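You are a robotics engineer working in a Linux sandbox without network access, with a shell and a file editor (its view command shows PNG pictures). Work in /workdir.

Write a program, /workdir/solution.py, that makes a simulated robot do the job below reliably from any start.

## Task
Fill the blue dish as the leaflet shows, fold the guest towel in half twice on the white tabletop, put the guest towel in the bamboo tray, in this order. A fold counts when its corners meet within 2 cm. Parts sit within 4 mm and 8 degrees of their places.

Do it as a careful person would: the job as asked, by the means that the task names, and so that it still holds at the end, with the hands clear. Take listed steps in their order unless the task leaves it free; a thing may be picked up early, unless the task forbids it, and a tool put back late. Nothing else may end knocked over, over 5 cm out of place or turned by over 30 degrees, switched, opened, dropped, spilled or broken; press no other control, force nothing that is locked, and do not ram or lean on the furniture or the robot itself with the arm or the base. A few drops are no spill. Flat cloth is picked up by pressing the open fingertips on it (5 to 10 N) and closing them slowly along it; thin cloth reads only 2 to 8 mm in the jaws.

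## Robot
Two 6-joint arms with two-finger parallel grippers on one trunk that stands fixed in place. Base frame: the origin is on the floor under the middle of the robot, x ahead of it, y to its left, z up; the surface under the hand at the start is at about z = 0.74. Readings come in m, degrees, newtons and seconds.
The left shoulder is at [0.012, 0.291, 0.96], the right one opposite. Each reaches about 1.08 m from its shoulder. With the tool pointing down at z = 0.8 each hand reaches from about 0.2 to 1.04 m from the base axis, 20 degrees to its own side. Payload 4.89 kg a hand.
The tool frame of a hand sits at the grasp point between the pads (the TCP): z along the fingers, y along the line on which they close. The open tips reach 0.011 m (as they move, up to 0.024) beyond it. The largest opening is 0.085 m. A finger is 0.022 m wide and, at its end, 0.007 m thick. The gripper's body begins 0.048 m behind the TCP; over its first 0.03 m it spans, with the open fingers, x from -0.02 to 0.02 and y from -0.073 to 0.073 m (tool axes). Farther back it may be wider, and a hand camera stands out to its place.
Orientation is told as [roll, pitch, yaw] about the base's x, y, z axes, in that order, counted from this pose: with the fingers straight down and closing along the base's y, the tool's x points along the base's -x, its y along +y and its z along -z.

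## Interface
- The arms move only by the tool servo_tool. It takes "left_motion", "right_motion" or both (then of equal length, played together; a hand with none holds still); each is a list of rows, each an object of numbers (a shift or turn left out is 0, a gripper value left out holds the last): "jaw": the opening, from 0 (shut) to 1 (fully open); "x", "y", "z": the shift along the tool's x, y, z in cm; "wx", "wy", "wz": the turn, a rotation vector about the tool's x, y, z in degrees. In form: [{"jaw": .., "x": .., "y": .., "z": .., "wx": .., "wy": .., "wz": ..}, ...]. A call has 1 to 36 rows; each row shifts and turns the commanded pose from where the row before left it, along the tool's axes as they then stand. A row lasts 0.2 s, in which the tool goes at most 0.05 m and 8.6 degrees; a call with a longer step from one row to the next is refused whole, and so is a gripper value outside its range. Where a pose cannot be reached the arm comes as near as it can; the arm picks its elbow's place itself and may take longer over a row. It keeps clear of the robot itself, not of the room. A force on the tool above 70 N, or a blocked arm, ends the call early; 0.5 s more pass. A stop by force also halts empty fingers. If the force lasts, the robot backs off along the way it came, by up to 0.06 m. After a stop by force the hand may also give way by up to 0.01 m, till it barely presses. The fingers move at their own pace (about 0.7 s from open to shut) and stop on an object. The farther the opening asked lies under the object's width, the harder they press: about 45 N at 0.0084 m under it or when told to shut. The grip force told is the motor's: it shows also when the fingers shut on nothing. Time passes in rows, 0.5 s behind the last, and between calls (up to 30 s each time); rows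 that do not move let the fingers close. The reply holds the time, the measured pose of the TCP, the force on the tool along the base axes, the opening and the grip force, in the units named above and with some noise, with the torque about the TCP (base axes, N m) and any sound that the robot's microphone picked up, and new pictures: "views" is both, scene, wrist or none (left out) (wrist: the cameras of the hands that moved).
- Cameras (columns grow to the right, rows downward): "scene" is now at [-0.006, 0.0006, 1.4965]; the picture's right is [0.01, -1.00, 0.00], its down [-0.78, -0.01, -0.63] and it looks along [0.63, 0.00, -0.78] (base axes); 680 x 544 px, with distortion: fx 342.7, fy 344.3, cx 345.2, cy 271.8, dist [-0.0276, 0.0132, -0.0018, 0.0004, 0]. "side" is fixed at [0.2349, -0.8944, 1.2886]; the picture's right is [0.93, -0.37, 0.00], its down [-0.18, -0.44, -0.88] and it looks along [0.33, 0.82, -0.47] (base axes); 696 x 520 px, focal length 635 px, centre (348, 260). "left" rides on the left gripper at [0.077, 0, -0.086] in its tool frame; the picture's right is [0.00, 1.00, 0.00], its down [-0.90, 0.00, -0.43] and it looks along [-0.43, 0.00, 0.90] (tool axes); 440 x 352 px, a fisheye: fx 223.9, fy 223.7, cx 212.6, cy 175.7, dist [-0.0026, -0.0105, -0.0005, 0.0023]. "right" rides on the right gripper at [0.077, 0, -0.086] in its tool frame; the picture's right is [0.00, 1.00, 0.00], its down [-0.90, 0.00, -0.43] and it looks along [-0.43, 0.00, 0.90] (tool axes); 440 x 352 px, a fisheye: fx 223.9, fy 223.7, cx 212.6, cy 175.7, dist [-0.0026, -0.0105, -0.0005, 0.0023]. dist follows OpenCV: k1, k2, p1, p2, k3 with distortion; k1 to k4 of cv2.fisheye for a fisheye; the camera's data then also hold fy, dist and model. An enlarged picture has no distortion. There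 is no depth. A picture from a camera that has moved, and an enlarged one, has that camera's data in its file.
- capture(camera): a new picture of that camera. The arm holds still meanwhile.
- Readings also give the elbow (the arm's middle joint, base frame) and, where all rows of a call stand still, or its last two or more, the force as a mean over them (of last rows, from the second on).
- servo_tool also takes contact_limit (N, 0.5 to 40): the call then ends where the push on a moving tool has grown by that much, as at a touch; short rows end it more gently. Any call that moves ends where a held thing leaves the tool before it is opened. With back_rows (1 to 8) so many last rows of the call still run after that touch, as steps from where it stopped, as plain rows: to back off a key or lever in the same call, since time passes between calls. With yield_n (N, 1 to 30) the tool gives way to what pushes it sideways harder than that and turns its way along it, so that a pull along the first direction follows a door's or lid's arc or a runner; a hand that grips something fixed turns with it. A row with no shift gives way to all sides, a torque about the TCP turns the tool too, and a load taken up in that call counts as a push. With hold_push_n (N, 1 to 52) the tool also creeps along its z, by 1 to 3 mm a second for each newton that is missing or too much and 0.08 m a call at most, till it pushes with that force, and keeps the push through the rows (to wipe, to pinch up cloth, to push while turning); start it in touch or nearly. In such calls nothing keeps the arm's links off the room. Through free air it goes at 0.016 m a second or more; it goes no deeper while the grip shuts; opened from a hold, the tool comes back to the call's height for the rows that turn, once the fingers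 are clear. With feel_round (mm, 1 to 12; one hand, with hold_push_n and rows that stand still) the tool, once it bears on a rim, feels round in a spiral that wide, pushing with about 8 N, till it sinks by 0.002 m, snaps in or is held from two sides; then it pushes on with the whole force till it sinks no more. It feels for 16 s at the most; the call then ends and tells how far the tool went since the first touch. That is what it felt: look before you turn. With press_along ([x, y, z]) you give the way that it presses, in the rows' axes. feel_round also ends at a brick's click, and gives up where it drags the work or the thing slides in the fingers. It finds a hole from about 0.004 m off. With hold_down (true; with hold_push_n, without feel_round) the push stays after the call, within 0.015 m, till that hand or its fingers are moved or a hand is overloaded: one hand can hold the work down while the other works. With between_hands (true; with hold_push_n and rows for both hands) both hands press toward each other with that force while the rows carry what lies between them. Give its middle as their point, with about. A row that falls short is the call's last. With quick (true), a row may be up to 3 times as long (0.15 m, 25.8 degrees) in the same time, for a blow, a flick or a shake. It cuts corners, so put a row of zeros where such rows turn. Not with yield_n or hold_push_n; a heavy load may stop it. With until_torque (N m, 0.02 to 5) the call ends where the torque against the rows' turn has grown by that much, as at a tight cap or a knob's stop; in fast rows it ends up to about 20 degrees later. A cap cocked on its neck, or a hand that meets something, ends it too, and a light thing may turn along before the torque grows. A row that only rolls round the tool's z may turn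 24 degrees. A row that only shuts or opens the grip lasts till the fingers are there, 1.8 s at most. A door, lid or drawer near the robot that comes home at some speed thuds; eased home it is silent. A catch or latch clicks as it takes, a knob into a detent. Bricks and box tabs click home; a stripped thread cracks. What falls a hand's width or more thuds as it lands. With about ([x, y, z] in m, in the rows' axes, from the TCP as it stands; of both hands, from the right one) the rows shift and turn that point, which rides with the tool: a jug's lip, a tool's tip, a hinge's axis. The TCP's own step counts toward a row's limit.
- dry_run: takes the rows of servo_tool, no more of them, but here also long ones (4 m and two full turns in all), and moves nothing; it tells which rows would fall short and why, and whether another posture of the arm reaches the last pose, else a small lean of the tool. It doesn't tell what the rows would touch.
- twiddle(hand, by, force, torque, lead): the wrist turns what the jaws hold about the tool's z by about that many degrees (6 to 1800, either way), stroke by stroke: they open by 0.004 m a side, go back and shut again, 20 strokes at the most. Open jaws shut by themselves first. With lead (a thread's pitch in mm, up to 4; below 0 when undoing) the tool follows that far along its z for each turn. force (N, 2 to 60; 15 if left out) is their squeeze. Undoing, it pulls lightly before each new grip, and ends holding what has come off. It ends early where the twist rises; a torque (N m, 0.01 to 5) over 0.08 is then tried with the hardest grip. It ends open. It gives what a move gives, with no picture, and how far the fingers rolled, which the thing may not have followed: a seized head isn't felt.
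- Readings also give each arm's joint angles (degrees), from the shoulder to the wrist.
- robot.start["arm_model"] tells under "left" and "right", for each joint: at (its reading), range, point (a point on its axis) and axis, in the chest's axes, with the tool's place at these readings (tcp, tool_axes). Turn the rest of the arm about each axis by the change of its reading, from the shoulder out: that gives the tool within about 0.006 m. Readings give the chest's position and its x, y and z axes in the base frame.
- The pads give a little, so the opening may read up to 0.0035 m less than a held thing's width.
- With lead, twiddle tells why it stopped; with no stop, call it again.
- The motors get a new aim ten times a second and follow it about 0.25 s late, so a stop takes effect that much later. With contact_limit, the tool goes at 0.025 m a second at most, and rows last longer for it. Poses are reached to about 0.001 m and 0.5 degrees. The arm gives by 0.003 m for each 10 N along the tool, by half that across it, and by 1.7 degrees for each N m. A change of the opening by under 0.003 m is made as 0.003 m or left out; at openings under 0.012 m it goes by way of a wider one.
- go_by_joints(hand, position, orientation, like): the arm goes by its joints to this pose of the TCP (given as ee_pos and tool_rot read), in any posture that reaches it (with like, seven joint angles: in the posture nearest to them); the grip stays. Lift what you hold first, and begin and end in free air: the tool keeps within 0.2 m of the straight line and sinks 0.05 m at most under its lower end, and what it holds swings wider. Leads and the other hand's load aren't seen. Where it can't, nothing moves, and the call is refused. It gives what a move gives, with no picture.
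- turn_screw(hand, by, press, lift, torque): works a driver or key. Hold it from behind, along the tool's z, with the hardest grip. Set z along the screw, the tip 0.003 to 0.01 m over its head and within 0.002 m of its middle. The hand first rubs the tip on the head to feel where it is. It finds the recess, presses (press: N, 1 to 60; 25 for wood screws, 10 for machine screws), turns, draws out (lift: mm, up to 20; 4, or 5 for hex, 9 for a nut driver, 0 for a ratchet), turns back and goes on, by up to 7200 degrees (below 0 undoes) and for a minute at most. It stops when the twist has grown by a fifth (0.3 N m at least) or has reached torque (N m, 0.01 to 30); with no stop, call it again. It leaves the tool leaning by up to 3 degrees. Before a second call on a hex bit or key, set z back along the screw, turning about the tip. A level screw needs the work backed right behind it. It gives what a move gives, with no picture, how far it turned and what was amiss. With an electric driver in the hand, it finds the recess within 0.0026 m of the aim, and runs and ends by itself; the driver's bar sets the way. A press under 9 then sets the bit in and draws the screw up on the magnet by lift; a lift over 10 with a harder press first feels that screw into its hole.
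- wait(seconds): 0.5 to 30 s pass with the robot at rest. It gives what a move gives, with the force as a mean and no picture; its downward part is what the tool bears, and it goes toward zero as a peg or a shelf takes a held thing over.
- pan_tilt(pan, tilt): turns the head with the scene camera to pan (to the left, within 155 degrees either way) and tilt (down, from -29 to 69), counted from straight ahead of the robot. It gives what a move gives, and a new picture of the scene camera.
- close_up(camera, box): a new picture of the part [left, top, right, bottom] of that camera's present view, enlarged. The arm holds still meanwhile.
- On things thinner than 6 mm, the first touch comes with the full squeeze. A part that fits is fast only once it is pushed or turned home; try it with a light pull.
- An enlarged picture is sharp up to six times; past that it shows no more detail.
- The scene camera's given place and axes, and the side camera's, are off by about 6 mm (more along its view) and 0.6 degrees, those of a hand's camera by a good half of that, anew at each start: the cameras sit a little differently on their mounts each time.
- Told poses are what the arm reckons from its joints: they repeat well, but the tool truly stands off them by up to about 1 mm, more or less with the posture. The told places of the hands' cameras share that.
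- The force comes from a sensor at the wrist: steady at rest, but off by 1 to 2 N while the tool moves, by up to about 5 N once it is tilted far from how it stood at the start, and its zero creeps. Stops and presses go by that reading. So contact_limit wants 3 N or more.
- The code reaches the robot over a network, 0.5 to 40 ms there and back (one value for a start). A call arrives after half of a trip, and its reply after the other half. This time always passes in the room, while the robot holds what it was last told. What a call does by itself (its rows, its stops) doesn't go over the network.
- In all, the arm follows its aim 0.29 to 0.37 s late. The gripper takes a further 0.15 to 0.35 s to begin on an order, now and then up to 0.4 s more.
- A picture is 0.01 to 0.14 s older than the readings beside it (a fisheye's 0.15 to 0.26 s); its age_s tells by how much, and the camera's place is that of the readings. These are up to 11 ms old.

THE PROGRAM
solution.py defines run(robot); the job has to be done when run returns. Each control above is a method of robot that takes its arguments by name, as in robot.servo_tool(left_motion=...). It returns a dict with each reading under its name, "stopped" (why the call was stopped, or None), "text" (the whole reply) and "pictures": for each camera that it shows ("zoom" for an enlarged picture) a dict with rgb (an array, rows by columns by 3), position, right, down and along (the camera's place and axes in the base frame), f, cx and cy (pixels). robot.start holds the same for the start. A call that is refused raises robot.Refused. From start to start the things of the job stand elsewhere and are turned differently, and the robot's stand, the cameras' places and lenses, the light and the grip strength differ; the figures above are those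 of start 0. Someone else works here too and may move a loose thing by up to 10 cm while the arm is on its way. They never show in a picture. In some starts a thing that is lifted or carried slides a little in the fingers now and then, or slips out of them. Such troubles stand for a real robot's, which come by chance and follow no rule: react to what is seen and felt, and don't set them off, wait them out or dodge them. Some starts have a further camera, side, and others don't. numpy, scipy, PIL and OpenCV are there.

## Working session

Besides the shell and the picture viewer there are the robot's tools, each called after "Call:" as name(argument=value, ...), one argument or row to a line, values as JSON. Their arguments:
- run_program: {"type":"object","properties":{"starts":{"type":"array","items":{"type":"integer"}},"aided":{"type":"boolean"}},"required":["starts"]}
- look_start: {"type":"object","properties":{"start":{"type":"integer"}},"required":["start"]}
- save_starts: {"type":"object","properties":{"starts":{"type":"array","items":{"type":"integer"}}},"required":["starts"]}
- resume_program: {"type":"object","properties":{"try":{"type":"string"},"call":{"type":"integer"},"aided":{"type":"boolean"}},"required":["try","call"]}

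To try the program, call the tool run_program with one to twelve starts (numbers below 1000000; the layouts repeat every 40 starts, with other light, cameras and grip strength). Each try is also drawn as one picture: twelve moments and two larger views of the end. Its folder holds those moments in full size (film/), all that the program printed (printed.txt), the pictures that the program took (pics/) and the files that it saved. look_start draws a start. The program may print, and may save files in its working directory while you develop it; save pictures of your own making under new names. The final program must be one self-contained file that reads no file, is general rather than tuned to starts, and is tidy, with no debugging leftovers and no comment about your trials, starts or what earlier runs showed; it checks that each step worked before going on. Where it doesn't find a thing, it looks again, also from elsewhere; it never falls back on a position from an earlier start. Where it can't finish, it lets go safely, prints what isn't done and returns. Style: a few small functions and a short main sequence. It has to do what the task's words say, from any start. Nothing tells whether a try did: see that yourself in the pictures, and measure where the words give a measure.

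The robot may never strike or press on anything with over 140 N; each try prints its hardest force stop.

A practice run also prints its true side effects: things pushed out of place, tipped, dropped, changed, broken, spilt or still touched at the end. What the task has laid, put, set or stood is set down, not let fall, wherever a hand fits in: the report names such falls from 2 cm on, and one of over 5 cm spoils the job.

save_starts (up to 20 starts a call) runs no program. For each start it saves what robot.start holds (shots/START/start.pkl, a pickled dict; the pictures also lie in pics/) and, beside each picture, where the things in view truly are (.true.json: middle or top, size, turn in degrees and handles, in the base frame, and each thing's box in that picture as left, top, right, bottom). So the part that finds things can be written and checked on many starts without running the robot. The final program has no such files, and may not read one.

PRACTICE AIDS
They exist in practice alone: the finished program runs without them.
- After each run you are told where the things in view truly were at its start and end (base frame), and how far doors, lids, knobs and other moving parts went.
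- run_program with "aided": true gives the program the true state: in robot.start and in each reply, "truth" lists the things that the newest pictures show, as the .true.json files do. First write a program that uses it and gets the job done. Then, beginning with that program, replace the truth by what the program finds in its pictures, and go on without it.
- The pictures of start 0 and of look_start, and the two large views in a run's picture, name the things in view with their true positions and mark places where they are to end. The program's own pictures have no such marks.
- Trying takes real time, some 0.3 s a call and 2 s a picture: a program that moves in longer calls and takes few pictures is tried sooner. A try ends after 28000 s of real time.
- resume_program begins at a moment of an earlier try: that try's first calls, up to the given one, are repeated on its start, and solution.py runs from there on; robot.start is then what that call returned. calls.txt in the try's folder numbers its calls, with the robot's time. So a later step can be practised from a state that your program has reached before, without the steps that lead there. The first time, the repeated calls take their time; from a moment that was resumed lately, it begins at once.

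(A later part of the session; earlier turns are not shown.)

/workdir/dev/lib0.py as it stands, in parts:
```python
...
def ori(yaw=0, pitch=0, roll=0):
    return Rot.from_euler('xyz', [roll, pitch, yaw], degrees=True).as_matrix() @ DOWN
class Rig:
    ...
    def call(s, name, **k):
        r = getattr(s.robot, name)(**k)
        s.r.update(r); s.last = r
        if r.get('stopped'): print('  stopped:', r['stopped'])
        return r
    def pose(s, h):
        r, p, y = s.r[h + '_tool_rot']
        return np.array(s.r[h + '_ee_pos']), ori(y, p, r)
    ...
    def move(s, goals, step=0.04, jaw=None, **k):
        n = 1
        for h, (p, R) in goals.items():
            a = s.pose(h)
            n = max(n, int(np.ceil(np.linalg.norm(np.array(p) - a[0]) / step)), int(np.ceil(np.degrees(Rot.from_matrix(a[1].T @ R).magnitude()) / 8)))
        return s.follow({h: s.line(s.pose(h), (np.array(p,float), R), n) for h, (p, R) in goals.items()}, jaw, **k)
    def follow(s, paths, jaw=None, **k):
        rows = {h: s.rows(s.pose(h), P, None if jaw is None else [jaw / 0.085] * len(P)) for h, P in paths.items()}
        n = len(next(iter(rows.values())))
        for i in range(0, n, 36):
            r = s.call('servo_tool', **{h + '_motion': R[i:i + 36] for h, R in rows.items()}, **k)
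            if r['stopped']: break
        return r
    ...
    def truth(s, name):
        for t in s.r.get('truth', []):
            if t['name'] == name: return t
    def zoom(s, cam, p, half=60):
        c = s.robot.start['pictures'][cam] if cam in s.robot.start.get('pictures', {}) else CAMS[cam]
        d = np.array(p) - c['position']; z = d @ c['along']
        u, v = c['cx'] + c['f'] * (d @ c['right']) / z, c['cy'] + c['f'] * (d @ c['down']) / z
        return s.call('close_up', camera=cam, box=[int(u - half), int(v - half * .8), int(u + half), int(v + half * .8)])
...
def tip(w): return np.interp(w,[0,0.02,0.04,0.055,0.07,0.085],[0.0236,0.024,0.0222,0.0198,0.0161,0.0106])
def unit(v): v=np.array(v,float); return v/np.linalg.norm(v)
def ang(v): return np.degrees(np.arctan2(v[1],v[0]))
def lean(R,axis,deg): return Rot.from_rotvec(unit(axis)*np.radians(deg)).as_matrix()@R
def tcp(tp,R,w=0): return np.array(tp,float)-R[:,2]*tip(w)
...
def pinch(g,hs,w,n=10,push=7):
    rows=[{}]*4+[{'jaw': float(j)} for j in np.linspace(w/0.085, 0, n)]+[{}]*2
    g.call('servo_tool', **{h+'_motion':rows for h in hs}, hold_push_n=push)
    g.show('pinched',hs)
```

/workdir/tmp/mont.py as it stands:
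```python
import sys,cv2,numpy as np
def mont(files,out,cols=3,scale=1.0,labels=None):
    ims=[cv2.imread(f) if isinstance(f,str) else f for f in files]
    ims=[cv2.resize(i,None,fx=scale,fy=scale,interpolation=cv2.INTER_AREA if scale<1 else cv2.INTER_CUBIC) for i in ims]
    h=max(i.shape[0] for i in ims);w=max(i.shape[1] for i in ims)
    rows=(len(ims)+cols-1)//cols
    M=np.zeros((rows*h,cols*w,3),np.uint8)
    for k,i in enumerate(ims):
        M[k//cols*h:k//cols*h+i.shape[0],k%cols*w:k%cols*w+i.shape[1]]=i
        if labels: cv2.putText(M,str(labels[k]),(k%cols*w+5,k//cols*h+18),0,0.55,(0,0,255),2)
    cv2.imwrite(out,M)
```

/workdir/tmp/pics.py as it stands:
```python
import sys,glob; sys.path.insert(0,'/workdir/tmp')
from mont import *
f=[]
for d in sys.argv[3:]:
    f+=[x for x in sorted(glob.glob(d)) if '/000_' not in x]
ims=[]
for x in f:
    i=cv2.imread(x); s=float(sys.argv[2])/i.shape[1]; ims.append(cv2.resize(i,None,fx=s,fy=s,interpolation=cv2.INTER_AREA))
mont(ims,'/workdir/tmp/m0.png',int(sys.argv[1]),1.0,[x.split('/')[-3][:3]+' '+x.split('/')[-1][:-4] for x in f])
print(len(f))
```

View /workdir/tmp/m0.png

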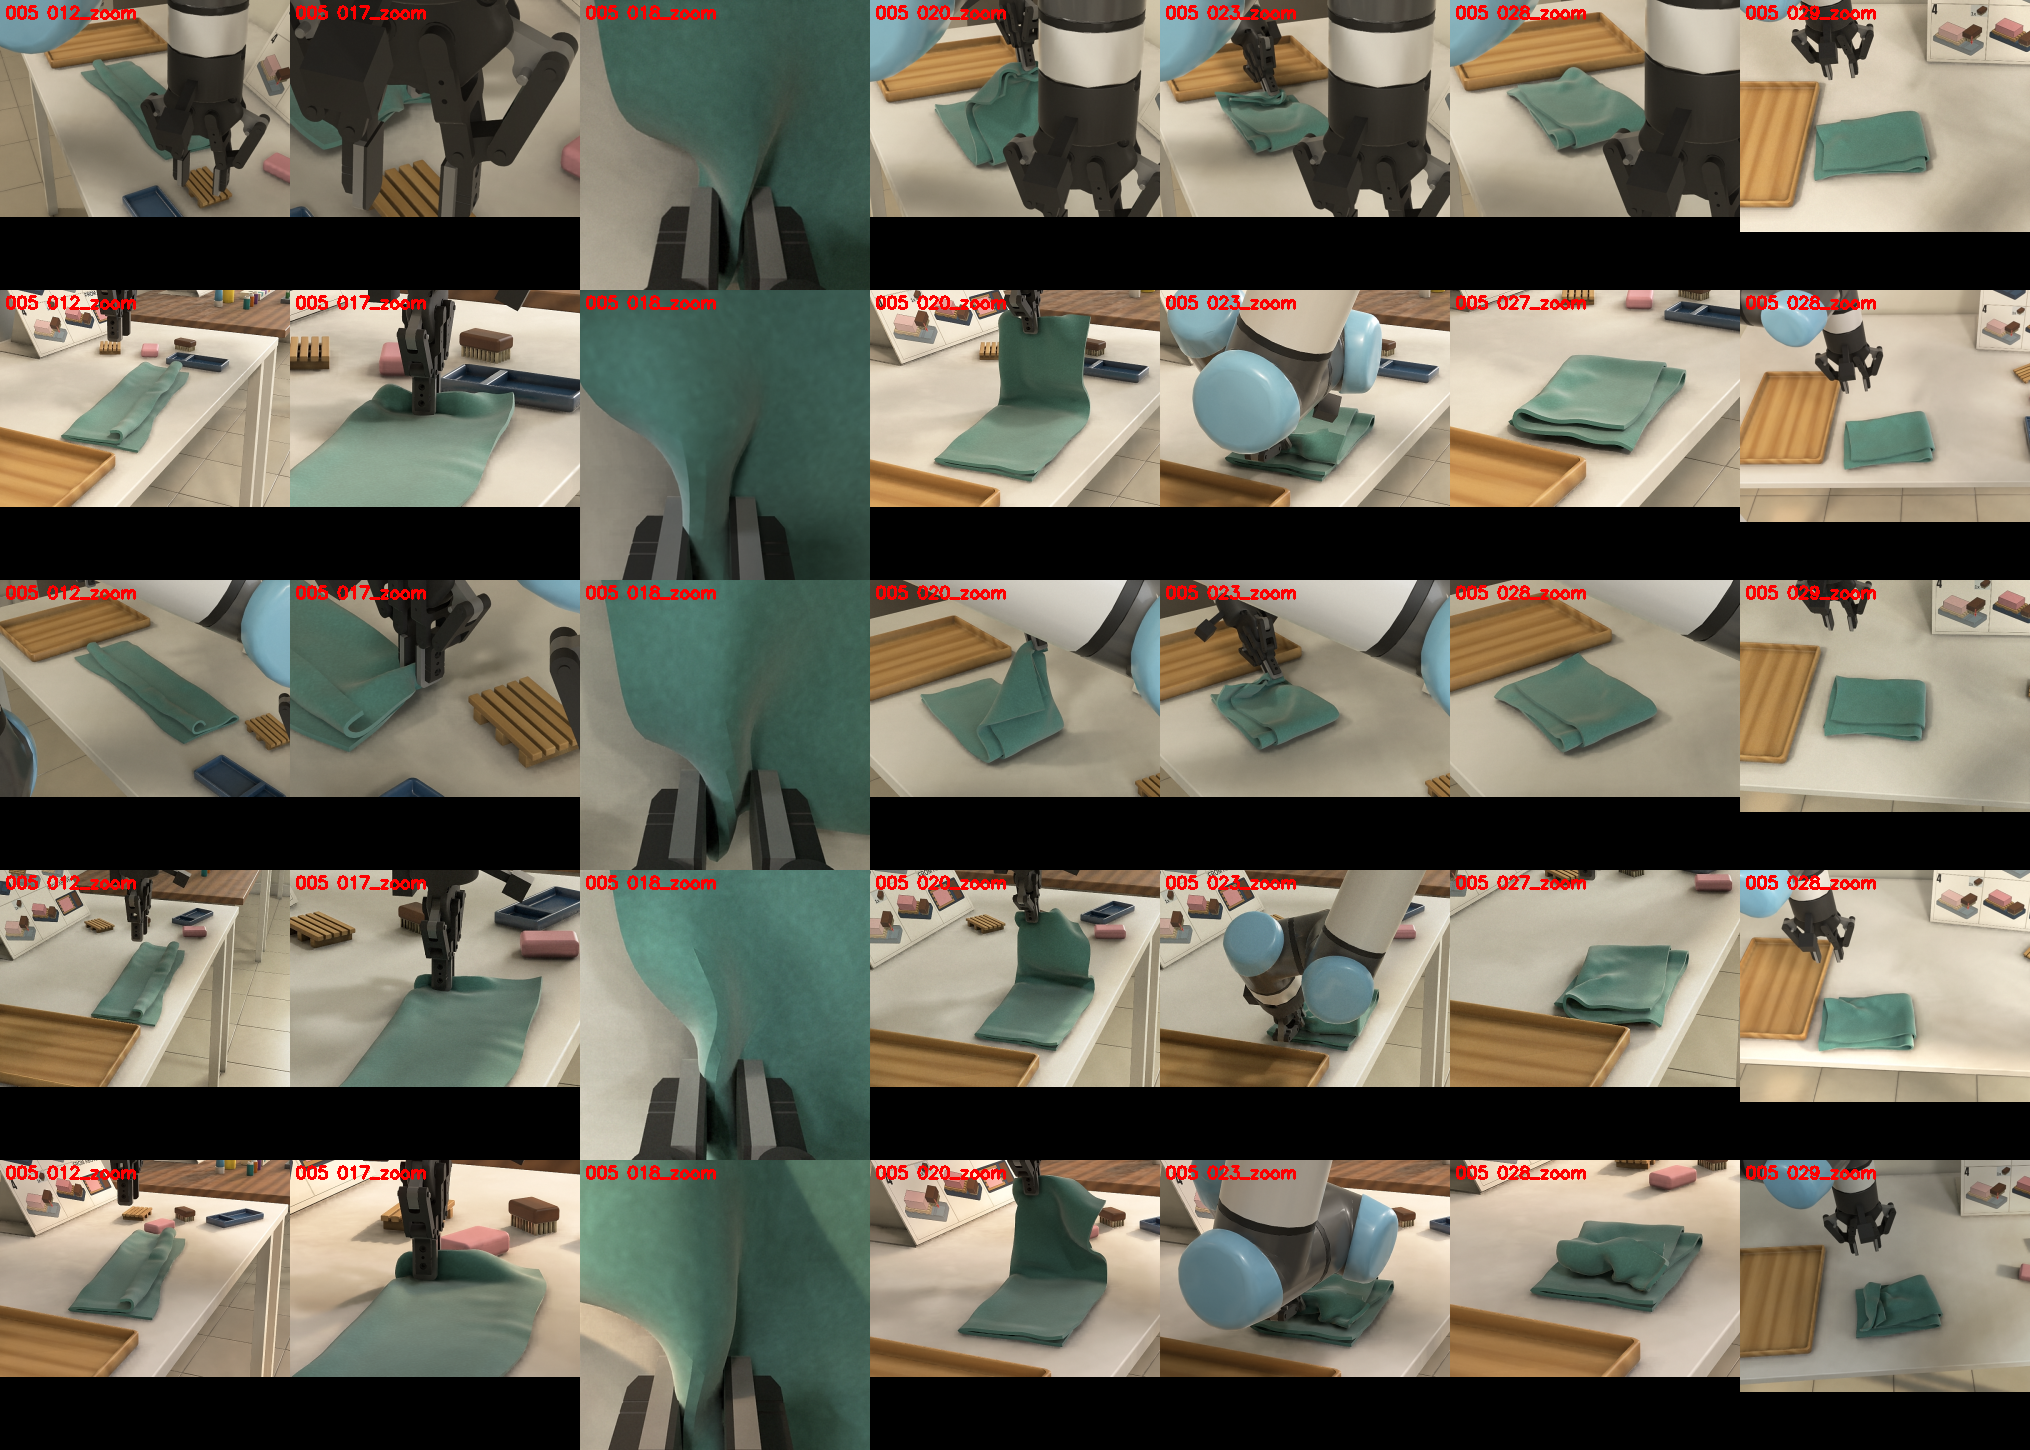

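```bash
cd /workdir; python3 - <<'E'
import json
for i in range(20):
    t={x['name']:x for x in json.load(open(f'shots/{i}/pics/000_scene.true.json'))['things']}
    print(i,t['guest towel']['own_corners'][0][:2],t['white tabletop']['top'][:2],end=' | ')
E
cat >> dev/lib0.py <<'E'
def uv(g,tag,look=True):
    if look: g.call('capture',camera='scene')
    t=g.truth('guest towel')
    if t is None: print(tag,'no truth'); return
    C=np.array(t['own_corners'])
    M=np.array([g.u,g.v,Z])*1000
    f=lambda a,b:'%d-%d (%d,%d,%d)'%(a,b,*np.round(M@(C[a]-C[b])))
    if np.linalg.norm(C[0]-C[1])>0.25: print(tag,'t',g.r['time_s'],f(3,0),f(2,1),'top',t['top_z'])
    else: print(tag,'t',g.r['time_s'],f(3,0),f(2,0),f(1,0),'max %.1f'%max(1000*np.linalg.norm((a-b)[:2]) for a in C for b in C),'top',t['top_z'],t['lies_open'])
    return C
E
cat > dev/e4.py <<'E'
def fold(g,A,B,R,w,height,tilt,zend,n,style):
    H=list(A); d=unit(np.mean([B[h]-A[h] for h in H],0)*[1,1,0]); axis=np.cross(Z,d)
    def path(h,ts):
        out=[]
        for t in ts:
            a=np.pi*t
            p=A[h]+(B[h]-A[h])*(1-np.cos(a))/2
            p[2]=0.745+height*np.sin(a)+zend*t
            Q=lean(R[h],axis,tilt*t)
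            out.append((tcp(p,Q),Q))
        return out
    g.follow({h:path(h,np.linspace(0,1,n+1)[1:]) for h in H})
    if style=='axis':
        g.call('servo_tool',**{h+'_motion':[{'jaw':0.4},{},{}] for h in H})
        g.move({h:(g.pose(h)[0]-g.pose(h)[1][:,2]*0.07,g.pose(h)[1]) for h in H},step=0.02)
    else:
        g.call('servo_tool',**{h+'_motion':[{'jaw':style},{},{}] for h in H})
        g.move({h:(g.pose(h)[0]+d*0.06,g.pose(h)[1]) for h in H},step=0.008)
        g.move({h:(g.pose(h)[0]+Z*0.05,g.pose(h)[1]) for h in H},step=0.02)
PAR={0.47: (0.04,45,0.015,0.25,-11,0.04,45,0.025,0.3),
     0.439:(0.04,60,0.022,'axis',-11,0.04,45,0.025,'axis'),
     0.422:(0.04,60,0.022,0.25,-6,0.04,60,0.035,0.3),
     0.499:(0.032,45,0.015,'axis',-6,0.034,45,0.025,'axis'),
     0.521:(0.032,60,0.022,0.25,-6,0.04,30,0.025,0.3),
     0.554:(0.04,30,0.012,0.25,-6,0.046,45,0.025,0.3)}
def run(robot):
    g = Rig(robot)
    C = np.array(g.truth('guest towel')['own_corners'])
    w,tilt,zend,style,s,w2,tilt2,zend2,style2=PAR[C[0][0]]
    print('par',PAR[C[0][0]])
    inset=w/2-0.004; side=0.025
    u=unit(C[0]-C[1]+C[3]-C[2]); v=np.cross(u,Z); g.u,g.v=u,v
    yaw=ang(v)
    far={'left':C[3]-v*inset-u*side,'right':C[2]-v*inset+u*side}
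    back=w+0.010
    near={'left':C[0]+v*back-u*side+u*s/1000,'right':C[1]+v*back+u*side+u*s/1000}
    R={'left':ori(yaw-90),'right':ori(yaw+90)}
    H=['left','right']
    g.move({h:([*far[h][:2],0.85],R[h]) for h in H},jaw=w)
    g.move({h:([*far[h][:2],0.744+tip(w)+0.002],R[h]) for h in H},step=0.03)
    pinch(g,H,w)
    fold(g,far,near,R,w,0.085,tilt,zend,20,style)
    uv(g,'fold1 a')
    g.move({'right':(near['right']+[0,0,0.2],ori(yaw)),'left':([0.45,0.5,0.95],ori(-45))})
    g.zoom('side',(C[0]+C[1])/2+[0.07,0,0],170)
    uv(g,'fold1 b',False)
    g.call('wait',seconds=4)
    C=uv(g,'fold1 c')
    w=w2; frac=0.45
    u=unit(C[0]-C[1]); v=np.cross(u,Z); g.u,g.v=u,v
    f=(C[1]+C[2])/2+v*0.135*frac; e=(C[0]+C[3])/2+v*0.135*frac
    A={'right':e-u*(w/2-0.004)}; B={'right':f+u*(w+0.010)}
    R={'right':ori(ang(v))}
    g.move({'right':([*A['right'][:2],0.85],R['right'])},jaw=w)
    g.move({'right':([*A['right'][:2],0.750+tip(w)+0.002],R['right'])},step=0.03)
    pinch(g,['right'],w)
    fold(g,A,B,R,w,0.13,tilt2,zend2,28,style2)
    uv(g,'fold2 a')
    g.move({'right':(B['right']+[0,-0.1,0.25],R['right'])})
    g.call('wait',seconds=3)
    g.zoom('side',f+u*0.1,110)
    uv(g,'fold2 b',False)
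    g.zoom('scene',f+u*0.1,60)
E
cat dev/lib0.py dev/e4.py > solution.py
```

```text
0 [0.47, 0.218] [0.72, 0.0] | 1 [0.571, 0.198] [0.87, 0.0] | 2 [0.439, 0.281] [0.77, 0.05] | 3 [0.521, 0.198] [0.82, 0.0] | 4 [0.554, 0.176] [0.87, -0.05] | 5 [0.627, 0.319] [0.92, 0.1] | 6 [0.661, 0.261] [0.92, 0.05] | 7 [0.422, 0.141] [0.72, -0.05] | 8 [0.571, 0.244] [0.82, 0.05] | 9 [0.597, 0.273] [0.87, 0.05] | 10 [0.549, 0.156] [0.87, -0.05] | 11 [0.499, 0.216] [0.82, 0.0] | 12 [0.443, 0.174] [0.77, 0.0] | 13 [0.567, 0.322] [0.87, 0.1] | 14 [0.56, 0.307] [0.82, 0.1] | 15 [0.588, 0.257] [0.87, 0.05] | 16 [0.576, 0.232] [0.82, 0.0] | 17 [0.525, 0.167] [0.82, -0.05] | 18 [0.572, 0.198] [0.87, 0.0] | 19 [0.489, 0.279] [0.72, 0.05] | 
```

Call:
run_program(
  starts=[0,2,7,11,3,4],
  aided=true,
)

```text
start 0: the program ran to its end; ended at 66 s after 24 calls; force stops 0; side effects: none; picture: runs/006_start0/film.png
truly, at the start (base frame, m): guest dish middle [0.462, -0.348, 0.748], turned -84.0 degrees; slatted drainer middle [0.561, -0.303, 0.748], turned 93.0 degrees; guest soap middle [0.716, -0.311, 0.751], turned -67.0 degrees; guest nailbrush middle [0.64, -0.495, 0.754], turned -67.0 degrees; guest towel middle [0.637, 0.018, 0.743], its own corners [[0.47, 0.218, 0.743], [0.522, -0.2, 0.743], [0.797, -0.177, 0.743], [0.745, 0.241, 0.743]], 100% lying open; white tabletop top [0.72, 0.0, 0.74], turned -90.0 degrees; bamboo tray top [0.58, 0.385, 0.745], turned -90.0 degrees; leaflet middle [0.912, -0.191, 0.873], turned -92.0 degrees; bamboo tray middle [0.58, 0.385, 0.751], turned -90.0 degrees
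truly, at the end (base frame, m): guest dish middle [0.462, -0.348, 0.748], turned -84.0 degrees; slatted drainer middle [0.561, -0.303, 0.748], turned 93.0 degrees; guest soap middle [0.716, -0.311, 0.751], turned -67.0 degrees; guest nailbrush middle [0.64, -0.495, 0.754], turned -67.0 degrees; guest towel middle [0.573, -0.07, 0.752], its own corners [[0.546, -0.182, 0.759], [0.548, -0.178, 0.743], [0.541, -0.185, 0.748], [0.547, -0.189, 0.751]], 28% lying open; white tabletop top [0.72, 0.0, 0.74], turned -90.0 degrees; bamboo tray top [0.58, 0.385, 0.745], turned -90.0 degrees; bamboo tray middle [0.58, 0.385, 0.751], turned -90.0 degrees; leaflet middle [0.912, -0.191, 0.873], turned -92.0 degrees
par (0.04, 45, 0.015, 0.25, -11, 0.04, 45, 0.025, 0.3)
pinched left t 15.9 [0.7318, 0.2141, 0.7674] [0.1, 0.0, -83.0] F [-0.2, -1.5, 6.8] w 0.0057 8.4
pinched right t 15.9 [0.7787, -0.1545, 0.7669] [-0.3, -0.2, 97.1] F [-0.9, 1.3, 5.8] w 0.0039 44.6
fold1 a t 26.0 3-0 (-14,-1,13) 2-1 (-6,-7,9) top 0.76
fold1 b t 29.4 3-0 (-14,-1,13) 2-1 (-6,-7,9) top 0.76
fold1 c t 33.9 3-0 (-14,-1,13) 2-1 (-6,-7,9) top 0.76
pinched right t 48.6 [0.4899, 0.2026, 0.7707] [-0.1, -0.6, 17.6] F [1.0, -1.1, 6.1] w 0.0075 13.7
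fold2 a t 60.2 3-0 (-7,-1,-8) 2-0 (-1,-6,-11) 1-0 (3,3,-16) max 11.0 top 0.772 0.28
fold2 b t 65.7 3-0 (-7,-1,-8) 2-0 (-1,-6,-11) 1-0 (3,3,-16) max 11.0 top 0.772 0.28

start 2: the program ran to its end; ended at 53 s after 22 calls; force stops 0; side effects: none; picture: runs/006_start2/film.png
truly, at the start (base frame, m): guest dish middle [0.537, -0.416, 0.748], turned 70.0 degrees; slatted drainer middle [0.786, -0.249, 0.748], turned 144.0 degrees; guest soap middle [0.5, -0.275, 0.751], turned -163.0 degrees; guest nailbrush middle [0.673, -0.313, 0.754], turned -122.0 degrees; guest towel middle [0.599, 0.076, 0.743], its own corners [[0.439, 0.281, 0.743], [0.477, -0.138, 0.743], [0.753, -0.124, 0.743], [0.715, 0.295, 0.743]], 100% lying open; white tabletop top [0.77, 0.05, 0.74], turned -90.0 degrees; bamboo tray top [0.63, 0.435, 0.745], turned -90.0 degrees; bamboo tray middle [0.63, 0.435, 0.751], turned -90.0 degrees
truly, at the end (base frame, m): guest dish middle [0.537, -0.416, 0.748], turned 70.0 degrees; slatted drainer middle [0.786, -0.249, 0.748], turned 144.0 degrees; guest soap middle [0.5, -0.275, 0.751], turned -163.0 degrees; guest nailbrush middle [0.673, -0.313, 0.754], turned -122.0 degrees; guest towel middle [0.525, -0.005, 0.753], its own corners [[0.455, 0.028, 0.755], [0.487, -0.119, 0.743], [0.472, -0.128, 0.748], [0.474, -0.117, 0.753]], 31% lying open; white tabletop top [0.77, 0.05, 0.74], turned -90.0 degrees; bamboo tray top [0.63, 0.435, 0.745], turned -90.0 degrees; bamboo tray middle [0.63, 0.435, 0.751], turned -90.0 degrees
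par (0.04, 60, 0.022, 'axis', -11, 0.04, 45, 0.025, 'axis')
pinched left t 10.6 [0.7013, 0.2683, 0.7677] [0.0, 0.1, -84.5] F [-1.5, -0.2, 6.7] w 0.0044 30.7
pinched right t 10.6 [0.7347, -0.1, 0.7668] [0.0, -0.3, 95.0] F [-2.7, -0.5, 8.0] w 0.0044 30.4
fold1 a t 17.9 3-0 (-34,6,54) 2-1 (-3,-8,35) top 0.797
fold1 b t 21.4 3-0 (-12,-14,10) 2-1 (-8,-15,7) top 0.762
fold1 c t 25.9 3-0 (-12,-14,10) 2-1 (-8,-15,7) top 0.762
pinched right t 38.7 [0.5134, 0.2647, 0.7691] [0.2, -0.1, 4.2] F [0.1, -1.2, 7.0] w 0.0064 8.7
fold2 a t 48.1 3-0 (-146,8,-2) 2-0 (-157,5,-7) 1-0 (-149,21,-12) max 156.9 top 0.78 0.31
fold2 b t 53.4 3-0 (-146,8,-2) 2-0 (-157,5,-7) 1-0 (-149,21,-12) max 156.9 top 0.78 0.31

start 7: the program ran to its end; ended at 55 s after 24 calls; force stops 0; side effects: none; picture: runs/006_start7/film.png
truly, at the start (base frame, m): guest dish middle [0.464, -0.47, 0.748], turned 60.0 degrees; slatted drainer middle [0.708, -0.415, 0.748], turned -84.0 degrees; guest soap middle [0.608, -0.32, 0.751], turned 71.0 degrees; guest nailbrush middle [0.586, -0.438, 0.754], turned 52.0 degrees; guest towel middle [0.606, -0.043, 0.743], its own corners [[0.422, 0.141, 0.743], [0.509, -0.27, 0.743], [0.781, -0.224, 0.743], [0.694, 0.188, 0.743]], 100% lying open; white tabletop top [0.72, -0.05, 0.74], turned -90.0 degrees; bamboo tray top [0.58, 0.335, 0.745], turned -90.0 degrees; bamboo tray middle [0.58, 0.335, 0.751], turned -90.0 degrees
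truly, at the end (base frame, m): guest dish middle [0.464, -0.47, 0.748], turned 60.0 degrees; slatted drainer middle [0.708, -0.415, 0.748], turned -84.0 degrees; guest soap middle [0.613, -0.344, 0.751], turned 72.0 degrees; guest nailbrush middle [0.586, -0.438, 0.754], turned 52.0 degrees; guest towel middle [0.551, -0.145, 0.752], its own corners [[0.514, -0.251, 0.762], [0.523, -0.25, 0.743], [0.501, -0.254, 0.743], [0.507, -0.261, 0.749]], 29% lying open; white tabletop top [0.72, -0.05, 0.74], turned -90.0 degrees; bamboo tray top [0.58, 0.335, 0.745], turned -90.0 degrees; bamboo tray middle [0.58, 0.335, 0.751], turned -90.0 degrees; leaflet middle [0.939, -0.375, 0.873], turned -91.0 degrees
par (0.04, 60, 0.022, 0.25, -6, 0.04, 60, 0.035, 0.3)
pinched left t 10.6 [0.6837, 0.1599, 0.7674] [0.0, -0.1, -78.1] F [-1.2, -1.4, 6.6] w 0.004 43.6
pinched right t 10.6 [0.761, -0.2027, 0.7673] [0.3, -0.1, 101.9] F [-2.0, -0.5, 7.5] w 0.004 44.0
fold1 a t 19.1 3-0 (-9,47,20) 2-1 (-1,2,30) top 0.777
fold1 b t 22.6 3-0 (-6,-10,9) 2-1 (1,-22,11) top 0.759
fold1 c t 27.1 3-0 (-6,-10,9) 2-1 (1,-22,11) top 0.759
pinched right t 37.5 [0.4993, 0.1387, 0.7701] [0.0, -0.4, 11.6] F [-0.1, -1.6, 8.4] w 0.0044 43.9
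fold2 a t 48.8 3-0 (-8,-9,-13) 2-0 (0,-13,-19) 1-0 (-1,9,-19) max 22.4 top 0.772 0.29
fold2 b t 54.6 3-0 (-8,-9,-13) 2-0 (0,-13,-19) 1-0 (-1,9,-19) max 22.4 top 0.772 0.29

start 11: the program ran to its end; ended at 54 s after 22 calls; force stops 0; side effects: none; picture: runs/006_start11/film.png
truly, at the start (base frame, m): guest dish middle [0.591, -0.276, 0.748], turned -2.0 degrees; slatted drainer middle [0.843, -0.292, 0.748], turned 118.0 degrees; guest soap middle [0.734, -0.311, 0.751], turned -68.0 degrees; guest nailbrush middle [0.669, -0.395, 0.754], turned 77.0 degrees; guest towel middle [0.673, 0.022, 0.743], its own corners [[0.499, 0.216, 0.743], [0.564, -0.2, 0.743], [0.839, -0.168, 0.743], [0.773, 0.248, 0.743]], 100% lying open; white tabletop top [0.82, 0.0, 0.74], turned -90.0 degrees; bamboo tray top [0.68, 0.385, 0.745], turned -90.0 degrees; bamboo tray middle [0.68, 0.385, 0.751], turned -90.0 degrees
truly, at the end (base frame, m): guest dish middle [0.591, -0.276, 0.748], turned -2.0 degrees; slatted drainer middle [0.843, -0.292, 0.748], turned 118.0 degrees; guest soap middle [0.734, -0.311, 0.751], turned -68.0 degrees; guest nailbrush middle [0.669, -0.395, 0.754], turned 77.0 degrees; guest towel middle [0.683, 0.021, 0.743], its own corners [[0.511, 0.216, 0.743], [0.581, -0.2, 0.743], [0.849, -0.163, 0.743], [0.781, 0.241, 0.746]], 100% lying open; white tabletop top [0.82, 0.0, 0.74], turned -90.0 degrees; bamboo tray top [0.68, 0.385, 0.745], turned -90.0 degrees; bamboo tray middle [0.68, 0.385, 0.751], turned -90.0 degrees; leaflet middle [1.039, -0.359, 0.873], turned -95.0 degrees
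par (0.032, 45, 0.015, 'axis', -6, 0.034, 45, 0.025, 'axis')
pinched left t 15.7 [0.7658, 0.2211, 0.7679] [0.0, 0.0, -81.5] F [0.5, 0.0, 6.5] w 0.0 7.5
pinched right t 15.7 [0.8244, -0.1445, 0.7687] [0.0, -0.3, 99.1] F [-0.9, 2.0, 6.6] w 0.0031 39.8
  stopped: stopped in row 4 (left hand): the held thing left the tool; the commanded pose is now the measured one
fold1 a t 21.1 3-0 (-24,271,3) 2-1 (-3,270,0) top 0.751
fold1 b t 24.1 3-0 (-24,271,3) 2-1 (-3,270,0) top 0.751
fold1 c t 28.6 3-0 (-24,271,3) 2-1 (-3,270,0) top 0.751
pinched right t 42.8 [0.7074, 0.2212, 0.7661] [0.3, 0.0, 10.0] F [-1.1, 0.4, 7.8] w 0.0012 2.4
  stopped: stopped in row 3 (right hand): the held thing left the tool; the commanded pose is now the measured one
fold2 a t 47.0 3-0 (-22,270,3) 2-1 (-9,270,0) top 0.747
fold2 b t 53.5 3-0 (-22,270,3) 2-1 (-9,270,0) top 0.747

start 3: the program ran to its end; ended at 50 s after 24 calls; force stops 0; side effects: none; picture: runs/006_start3/film.png
truly, at the start (base frame, m): guest dish middle [0.579, -0.284, 0.748], turned -170.0 degrees; slatted drainer middle [0.806, -0.357, 0.748], turned -49.0 degrees; guest soap middle [0.757, -0.528, 0.751], turned -43.0 degrees; guest nailbrush middle [0.772, -0.256, 0.754], turned -41.0 degrees; guest towel middle [0.69, -0.001, 0.743], its own corners [[0.521, 0.198, 0.743], [0.575, -0.22, 0.743], [0.85, -0.196, 0.743], [0.797, 0.222, 0.743]], 100% lying open; white tabletop top [0.82, 0.0, 0.74], turned -90.0 degrees; bamboo tray top [0.68, 0.385, 0.745], turned -90.0 degrees; bamboo tray middle [0.68, 0.385, 0.751], turned -90.0 degrees
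truly, at the end (base frame, m): guest dish middle [0.579, -0.284, 0.748], turned -170.0 degrees; slatted drainer middle [0.806, -0.357, 0.748], turned -49.0 degrees; guest soap middle [0.757, -0.528, 0.751], turned -43.0 degrees; guest nailbrush middle [0.769, -0.265, 0.754], turned -43.0 degrees; guest towel middle [0.724, -0.084, 0.749], its own corners [[0.752, -0.001, 0.759], [0.59, -0.209, 0.743], [0.862, -0.178, 0.743], [0.843, -0.182, 0.751]], 51% lying open; white tabletop top [0.82, 0.0, 0.74], turned -90.0 degrees; bamboo tray top [0.68, 0.385, 0.745], turned -90.0 degrees; leaflet middle [1.034, -0.351, 0.873], turned -90.0 degrees; bamboo tray middle [0.68, 0.385, 0.751], turned -90.0 degrees
par (0.032, 60, 0.022, 0.25, -6, 0.04, 30, 0.025, 0.3)
pinched left t 9.3 [0.7887, 0.1951, 0.7676] [0.6, -0.4, -82.7] F [1.3, -1.7, 5.8] w 0.0 35.1
pinched right t 9.3 [0.8356, -0.172, 0.7668] [-0.2, 0.2, 97.5] F [-1.3, 0.4, 7.1] w 0.0023 38.3
  stopped: stopped in row 4 (left hand): the held thing left the tool; the commanded pose is now the measured one
fold1 a t 16.0 3-0 (-21,273,0) 2-1 (-4,272,0) top 0.747
fold1 b t 19.1 3-0 (-21,273,0) 2-1 (-4,272,0) top 0.747
fold1 c t 23.6 3-0 (-21,273,0) 2-1 (-4,272,0) top 0.747
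pinched right t 33.5 [0.7282, 0.1949, 0.7669] [0.3, -0.3, 8.2] F [1.1, -0.3, 6.5] w 0.0036 44.3
fold2 a t 45.4 3-0 (-192,65,-8) 2-1 (-7,274,0) top 0.779
fold2 b t 50.4 3-0 (-192,65,-8) 2-1 (-7,274,0) top 0.779

start 4: the program ran to its end; ended at 60 s after 24 calls; force stops 0; side effects: none; picture: runs/006_start4/film.png
truly, at the start (base frame, m): guest dish middle [0.627, -0.428, 0.748], turned 171.0 degrees; slatted drainer middle [0.768, -0.341, 0.748], turned 93.0 degrees; guest soap middle [0.868, -0.37, 0.751], turned -74.0 degrees; guest nailbrush middle [0.72, -0.527, 0.754], turned 33.0 degrees; guest towel middle [0.715, -0.028, 0.743], its own corners [[0.554, 0.176, 0.743], [0.594, -0.243, 0.743], [0.87, -0.227, 0.743], [0.829, 0.191, 0.743]], 100% lying open; white tabletop top [0.87, -0.05, 0.74], turned -90.0 degrees; bamboo tray top [0.73, 0.335, 0.745], turned -90.0 degrees; bamboo tray middle [0.73, 0.335, 0.751], turned -90.0 degrees
truly, at the end (base frame, m): guest dish middle [0.627, -0.428, 0.748], turned 171.0 degrees; slatted drainer middle [0.768, -0.341, 0.748], turned 93.0 degrees; guest soap middle [0.868, -0.37, 0.751], turned -74.0 degrees; guest nailbrush middle [0.72, -0.527, 0.754], turned 33.0 degrees; guest towel middle [0.601, -0.106, 0.753], its own corners [[0.533, -0.059, 0.758], [0.567, -0.223, 0.743], [0.554, -0.229, 0.749], [0.57, -0.227, 0.753]], 31% lying open; white tabletop top [0.87, -0.05, 0.74], turned -90.0 degrees; bamboo tray top [0.73, 0.335, 0.745], turned -90.0 degrees; bamboo tray middle [0.73, 0.335, 0.751], turned -90.0 degrees
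par (0.04, 30, 0.012, 0.25, -6, 0.046, 45, 0.025, 0.3)
pinched left t 12.3 [0.8164, 0.1639, 0.7674] [0.0, 0.5, -84.2] F [-1.2, 0.4, 7.9] w 0.0041 45.1
pinched right t 12.3 [0.8522, -0.2033, 0.7684] [-0.4, -0.3, 95.4] F [-1.7, -0.1, 5.6] w 0.0041 44.8
fold1 a t 22.4 3-0 (-7,-1,12) 2-1 (-4,-12,8) top 0.76
fold1 b t 25.5 3-0 (-7,-1,12) 2-1 (-4,-12,8) top 0.76
fold1 c t 30.0 3-0 (-7,-1,12) 2-1 (-4,-12,8) top 0.76
pinched right t 42.9 [0.5778, 0.1565, 0.771] [0.2, -0.2, 7.2] F [0.8, -1.4, 7.5] w 0.0064 9.7
fold2 a t 54.5 3-0 (-171,16,-5) 2-0 (-171,0,-9) 1-0 (-167,13,-15) max 172.0 top 0.781 0.31
fold2 b t 59.9 3-0 (-171,16,-5) 2-0 (-171,0,-9) 1-0 (-167,13,-15) max 172.0 top 0.781 0.31
```

```bash
cd /workdir; python3 tmp/pics.py 6 330 'runs/006_start*/pics/*zoom.png'
```

```text
18
```

View /workdir/tmp/m0.png

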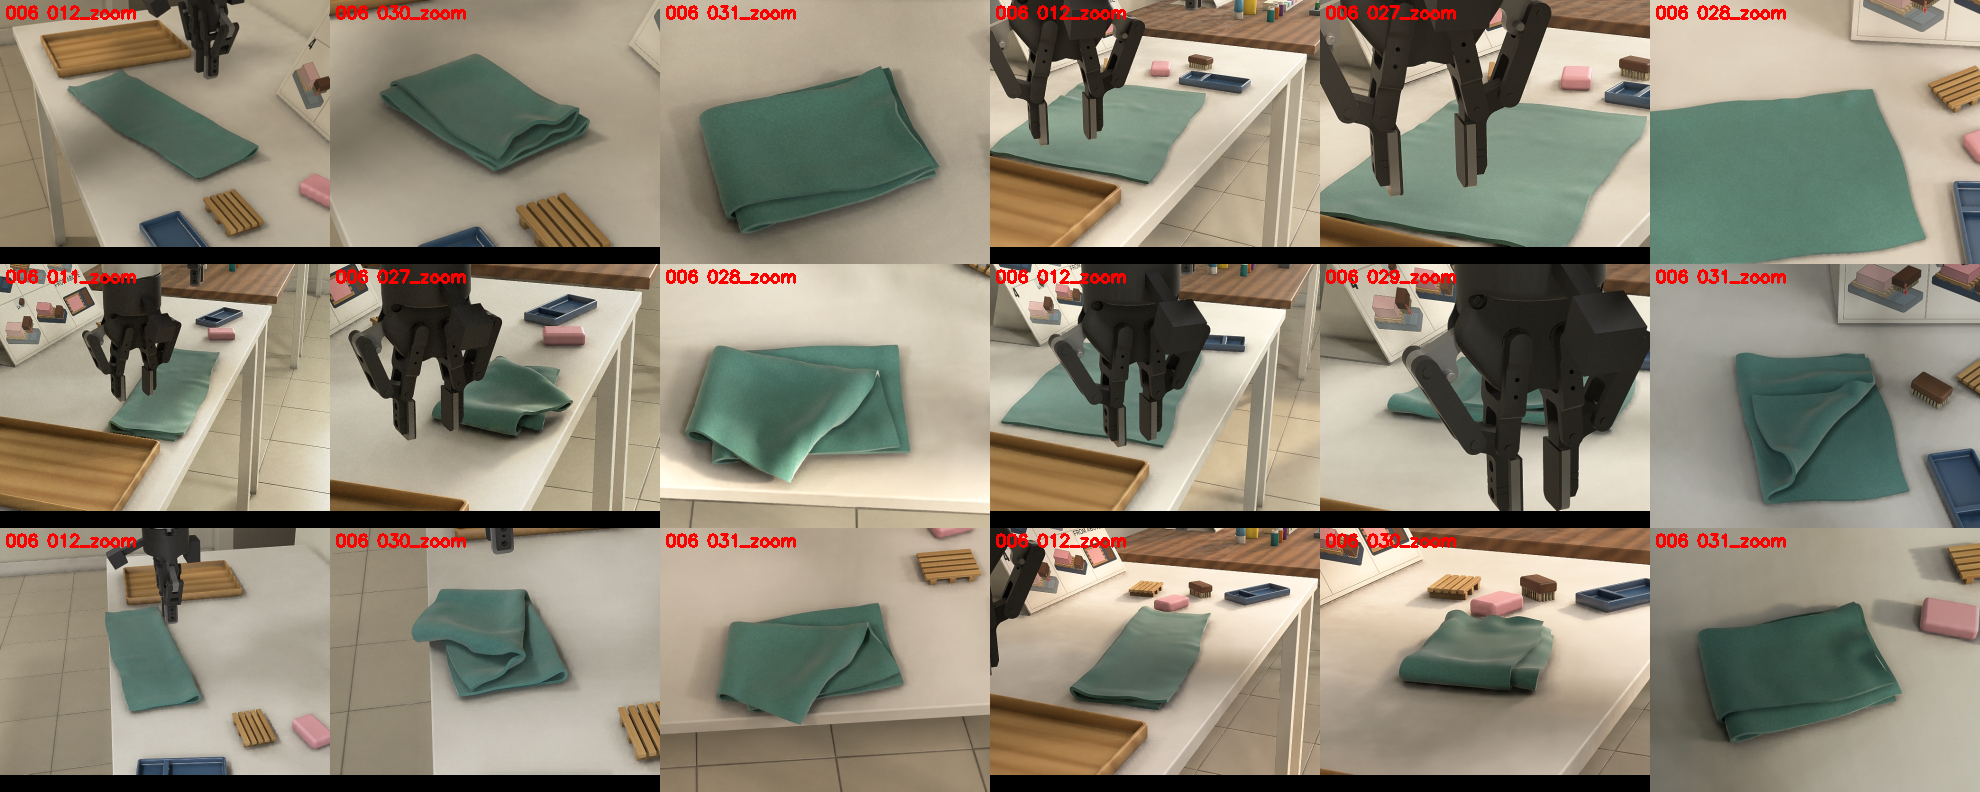

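```bash
cd /workdir; cat > dev/vis0.py <<'E'
def project(pic, pts):
    d = np.asarray(pts, float) - pic['position']
    z = np.maximum(d @ pic['along'], 1e-6)
    x, y = d @ pic['right'] / z, d @ pic['down'] / z
    k = pic.get('dist')
    if pic.get('model') == 'fisheye':
        r = np.maximum(np.hypot(x, y), 1e-9); t = np.arctan(r)
        s = t * np.polyval([*k[::-1], 1], t * t) / r
        x, y = x * s, y * s
    elif k is not None:
        r2 = np.minimum(x * x + y * y, 4); s = np.polyval([k[4], k[1], k[0], 1], r2)
        x, y = (x * s + 2 * k[2] * x * y + k[3] * (r2 + 2 * x * x), y * s + k[2] * (r2 + 2 * y * y) + 2 * k[3] * x * y)
    return np.stack([pic['cx'] + pic['f'] * x, pic['cy'] + pic.get('fy', pic['f']) * y], -1)
E
python3 - <<'E'
import pickle,json,numpy as np,cv2
exec(open('/workdir/dev/vis0.py').read())
import matplotlib
E
python3 - <<'E'
import pickle,json,numpy as np,cv2
exec(open('/workdir/dev/vis0.py').read())
np.set_printoptions(precision=2,suppress=True,linewidth=200)
S={}
gaps=[]
for i in range(20):
    s=pickle.load(open(f'/workdir/shots/{i}/start.pkl','rb'))
    T={x['name']:x for x in json.load(open(f'/workdir/shots/{i}/pics/000_side.true.json'))['things']}
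    T.update({x['name']:x for x in json.load(open(f'/workdir/shots/{i}/pics/000_scene.true.json'))['things']})
    T.update({x['name']:x for x in json.load(open(f'/workdir/shots/{i}/pics/000_right.true.json'))['things']})
    for cam in ['scene','right','left']:
        p=s['pictures'][cam]; im=p['rgb'].astype(float)
        tt=np.array(T['white tabletop']['top'])
        g=np.stack(np.meshgrid(np.linspace(-.33,.05,40),np.linspace(-.6,.6,80),[0]),-1).reshape(-1,3)+tt
        q=project(p,g).round().astype(int); ok=(q>=0).all(1)&(q[:,0]<im.shape[1])&(q[:,1]<im.shape[0]); c=im[q[ok,1],q[ok,0]]
        c=c[c.sum(1)>=np.percentile(c.sum(1),70)]; W=np.median(c,0); S.setdefault('white',[]).append([*W])
        for x in json.load(open(f'/workdir/shots/{i}/pics/000_{cam}.true.json'))['things']:
            if 'centre' not in x or x['name']=='leaflet': continue
            P=np.array(x['centre']); P[2]=x.get('foot_top_z',[0,0.745])[1]
            u,v=project(p,P).round().astype(int)
            if not(2<u<im.shape[1]-3 and 2<v<im.shape[0]-3): continue
            c=im[v-2:v+3,u-2:u+3].reshape(-1,3).mean(0)/W
            S.setdefault(x['name'],[]).append([np.log(c[0]/c[1]),np.log(c[2]/c[1]),c.mean()])
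    N=['guest dish','slatted drainer','guest soap','guest nailbrush']
    from scipy.spatial.distance import cdist
    def outline(x):
        a=np.radians(x['yaw']); R=np.array([[np.cos(a),-np.sin(a)],[np.sin(a),np.cos(a)]]); t=np.linspace(-1,1,40); o=np.ones(40)
        return (np.vstack([np.c_[t,o],np.c_[t,-o],np.c_[o,t],np.c_[-o,t]])*np.array(x['size'][:2])/2)@R.T+x['centre'][:2]
    gaps.append(min(cdist(outline(T[a]),outline(T[b])).min() for a in N for b in N if a<b))
    print(i,[round(float(np.hypot(T[n]['centre'][0]-.06,T[n]['centre'][1]+.42)),2) for n in N],round(gaps[-1],3),end=' | ')
print()
for k,v in S.items(): print(k,len(v),np.percentile(np.array(v),[0,10,50,90,100],axis=0).T.round(2).tolist())
E
```

```text
0 [0.41, 0.51, 0.66, 0.58] 0.04 | 1 [0.57, 0.72, 0.76, 0.81] 0.023 | 2 [0.48, 0.75, 0.46, 0.62] 0.047 | 3 [0.54, 0.75, 0.71, 0.73] 0.036 | 4 [0.57, 0.71, 0.81, 0.67] 0.034 | 5 [0.63, 0.75, 0.92, 0.75] 0.031 | 6 [0.6, 0.76, 0.85, 0.75] 0.057 | 7 [0.41, 0.65, 0.56, 0.53] 0.028 | 8 [0.56, 0.65, 0.72, 0.8] 0.041 | 9 [0.73, 0.74, 0.85, 0.52] 0.061 | 10 [0.62, 0.53, 0.8, 0.79] 0.049 | 11 [0.55, 0.79, 0.68, 0.61] 0.039 | 12 [0.65, 0.44, 0.61, 0.46] 0.024 | 13 [0.59, 0.72, 0.83, 0.7] 0.019 | 14 [0.55, 0.7, 0.67, 0.78] 0.044 | 15 [0.59, 0.73, 0.84, 0.67] 0.034 | 16 [0.59, 0.73, 0.73, 0.72] 0.036 | 17 [0.54, 0.68, 0.74, 0.64] 0.025 | 18 [0.64, 0.87, 0.75, 0.75] 0.018 | 19 [0.46, 0.61, 0.5, 0.65] 0.034 | 
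white 60 [[157.0, 185.6, 209.5, 231.2, 239.0], [151.0, 176.0, 200.0, 220.0, 230.0], [133.0, 157.9, 183.0, 201.1, 219.0]]
guest dish 51 [[-0.4, -0.3, -0.24, -0.16, -0.14], [0.16, 0.18, 0.26, 0.29, 0.33], [0.23, 0.28, 0.36, 0.47, 0.5]]
slatted drainer 59 [[0.01, 0.2, 0.23, 0.25, 0.26], [-0.49, -0.47, -0.41, -0.35, -0.06], [0.21, 0.44, 0.53, 0.61, 0.76]]
guest soap 56 [[0.04, 0.22, 0.31, 0.35, 0.36], [-0.06, 0.04, 0.07, 0.09, 0.1], [0.16, 0.63, 0.77, 0.92, 1.05]]
guest nailbrush 54 [[0.03, 0.12, 0.29, 0.33, 0.39], [-0.37, -0.33, -0.27, -0.1, -0.02], [0.24, 0.3, 0.34, 0.46, 0.89]]
guest towel 60 [[-0.49, -0.45, -0.38, -0.31, -0.28], [-0.05, -0.04, -0.03, -0.01, 0.0], [0.45, 0.47, 0.55, 0.61, 0.68]]
bamboo tray 27 [[0.2, 0.22, 0.24, 0.26, 0.27], [-0.48, -0.47, -0.44, -0.42, -0.42], [0.53, 0.61, 0.66, 0.74, 0.78]]Traceback (most recent call last):
  File "<stdin>", line 3, in <module>
ModuleNotFoundError: No module named 'matplotlib'
```

```bash
cd /workdir; cat > dev/e5.py <<'E'
def fish(h,g,pts):
    p,R=g.pose(h); c=g.robot.start['pictures'][h]; p0=np.array(g.robot.start[h+'_ee_pos']); r,pi,y=g.robot.start[h+'_tool_rot']; R0=ori(y,pi,r)
    M=R@R0.T
    cam=dict(c,position=p+M@(c['position']-p0),right=M@c['right'],down=M@c['down'],along=M@c['along'])
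    return project(cam,pts)
def snap(g,h,c,rad,D,tag):
    a=np.linspace(0,6.28,24); pts=np.array(c)+np.c_[np.cos(a),np.sin(a),0*a]*rad
    q=fish(h,g,pts); H,W=g.robot.start['pictures'][h]['rgb'].shape[:2]
    box=[int(max(0,q[:,0].min())),int(max(0,q[:,1].min())),int(min(W,q[:,0].max())),int(min(H,q[:,1].max()))]
    r=g.call('close_up',camera=h,box=box)
    D.append(dict(tag=tag,hand=h,pic=r['pictures']['zoom'],pose=g.pose(h),box=box))
def run(robot):
    g = Rig(robot); D=[]
    g.move({'left':([0.42,0.62,1.1],ori(0)),'right':([0.42,-0.62,1.1],ori(0))},step=0.045)
    r=g.call('capture',camera='scene'); D.append(dict(tag='scene',pic=r['pictures']['scene']))
    T={t['name']:t for t in robot.start['truth']}; T.update({t['name']:t for t in r['truth']})
    c=r['pictures']['scene']; tt=np.array(T['white tabletop']['top'])
    q=project(c,tt+np.array([[-.37,-.68,0],[-.37,.68,0],[.2,0,0]]))
    r=g.call('close_up',camera='scene',box=[int(q[:,0].min()),int(q[:,1].min()),int(q[:,0].max()),int(q[:,1].max())]); D.append(dict(tag='table',pic=r['pictures']['zoom']))
    r=g.call('close_up',camera='right',box=[40,20,400,330]); D.append(dict(tag='wide',pic=r['pictures']['zoom']))
    d=np.array(T['guest dish']['centre']); tr=np.array(T['bamboo tray']['centre'])
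    for yaw,z in [(-85,0.86),(0,0.85),(85,0.86)]:
        g.move({'right':([d[0],d[1],z],ori(yaw)),'left':([tr[0],tr[1],z+0.13],ori(yaw))},step=0.045)
        snap(g,'right',d,0.1,D,'guest dish'); snap(g,'left',tr,0.23,D,'bamboo tray')
    for n in ['slatted drainer','guest soap','guest nailbrush']:
        p=np.array(T[n]['centre']); yaw=(T[n]['yaw']+90)%180-90
        q=p[:2]-[.06,-.42]; q=q*min(1,0.88/np.linalg.norm(q))+[.06,-.42]
        g.move({'right':([q[0],q[1],0.85],ori(yaw))},step=0.045)
        snap(g,'right',p,0.075,D,n)
    pickle.dump(dict(D=D,T=T,start=robot.start),open('data.pkl','wb'))
E
cat dev/lib0.py dev/vis0.py dev/e5.py > solution.py
```

```text
(no output)
```

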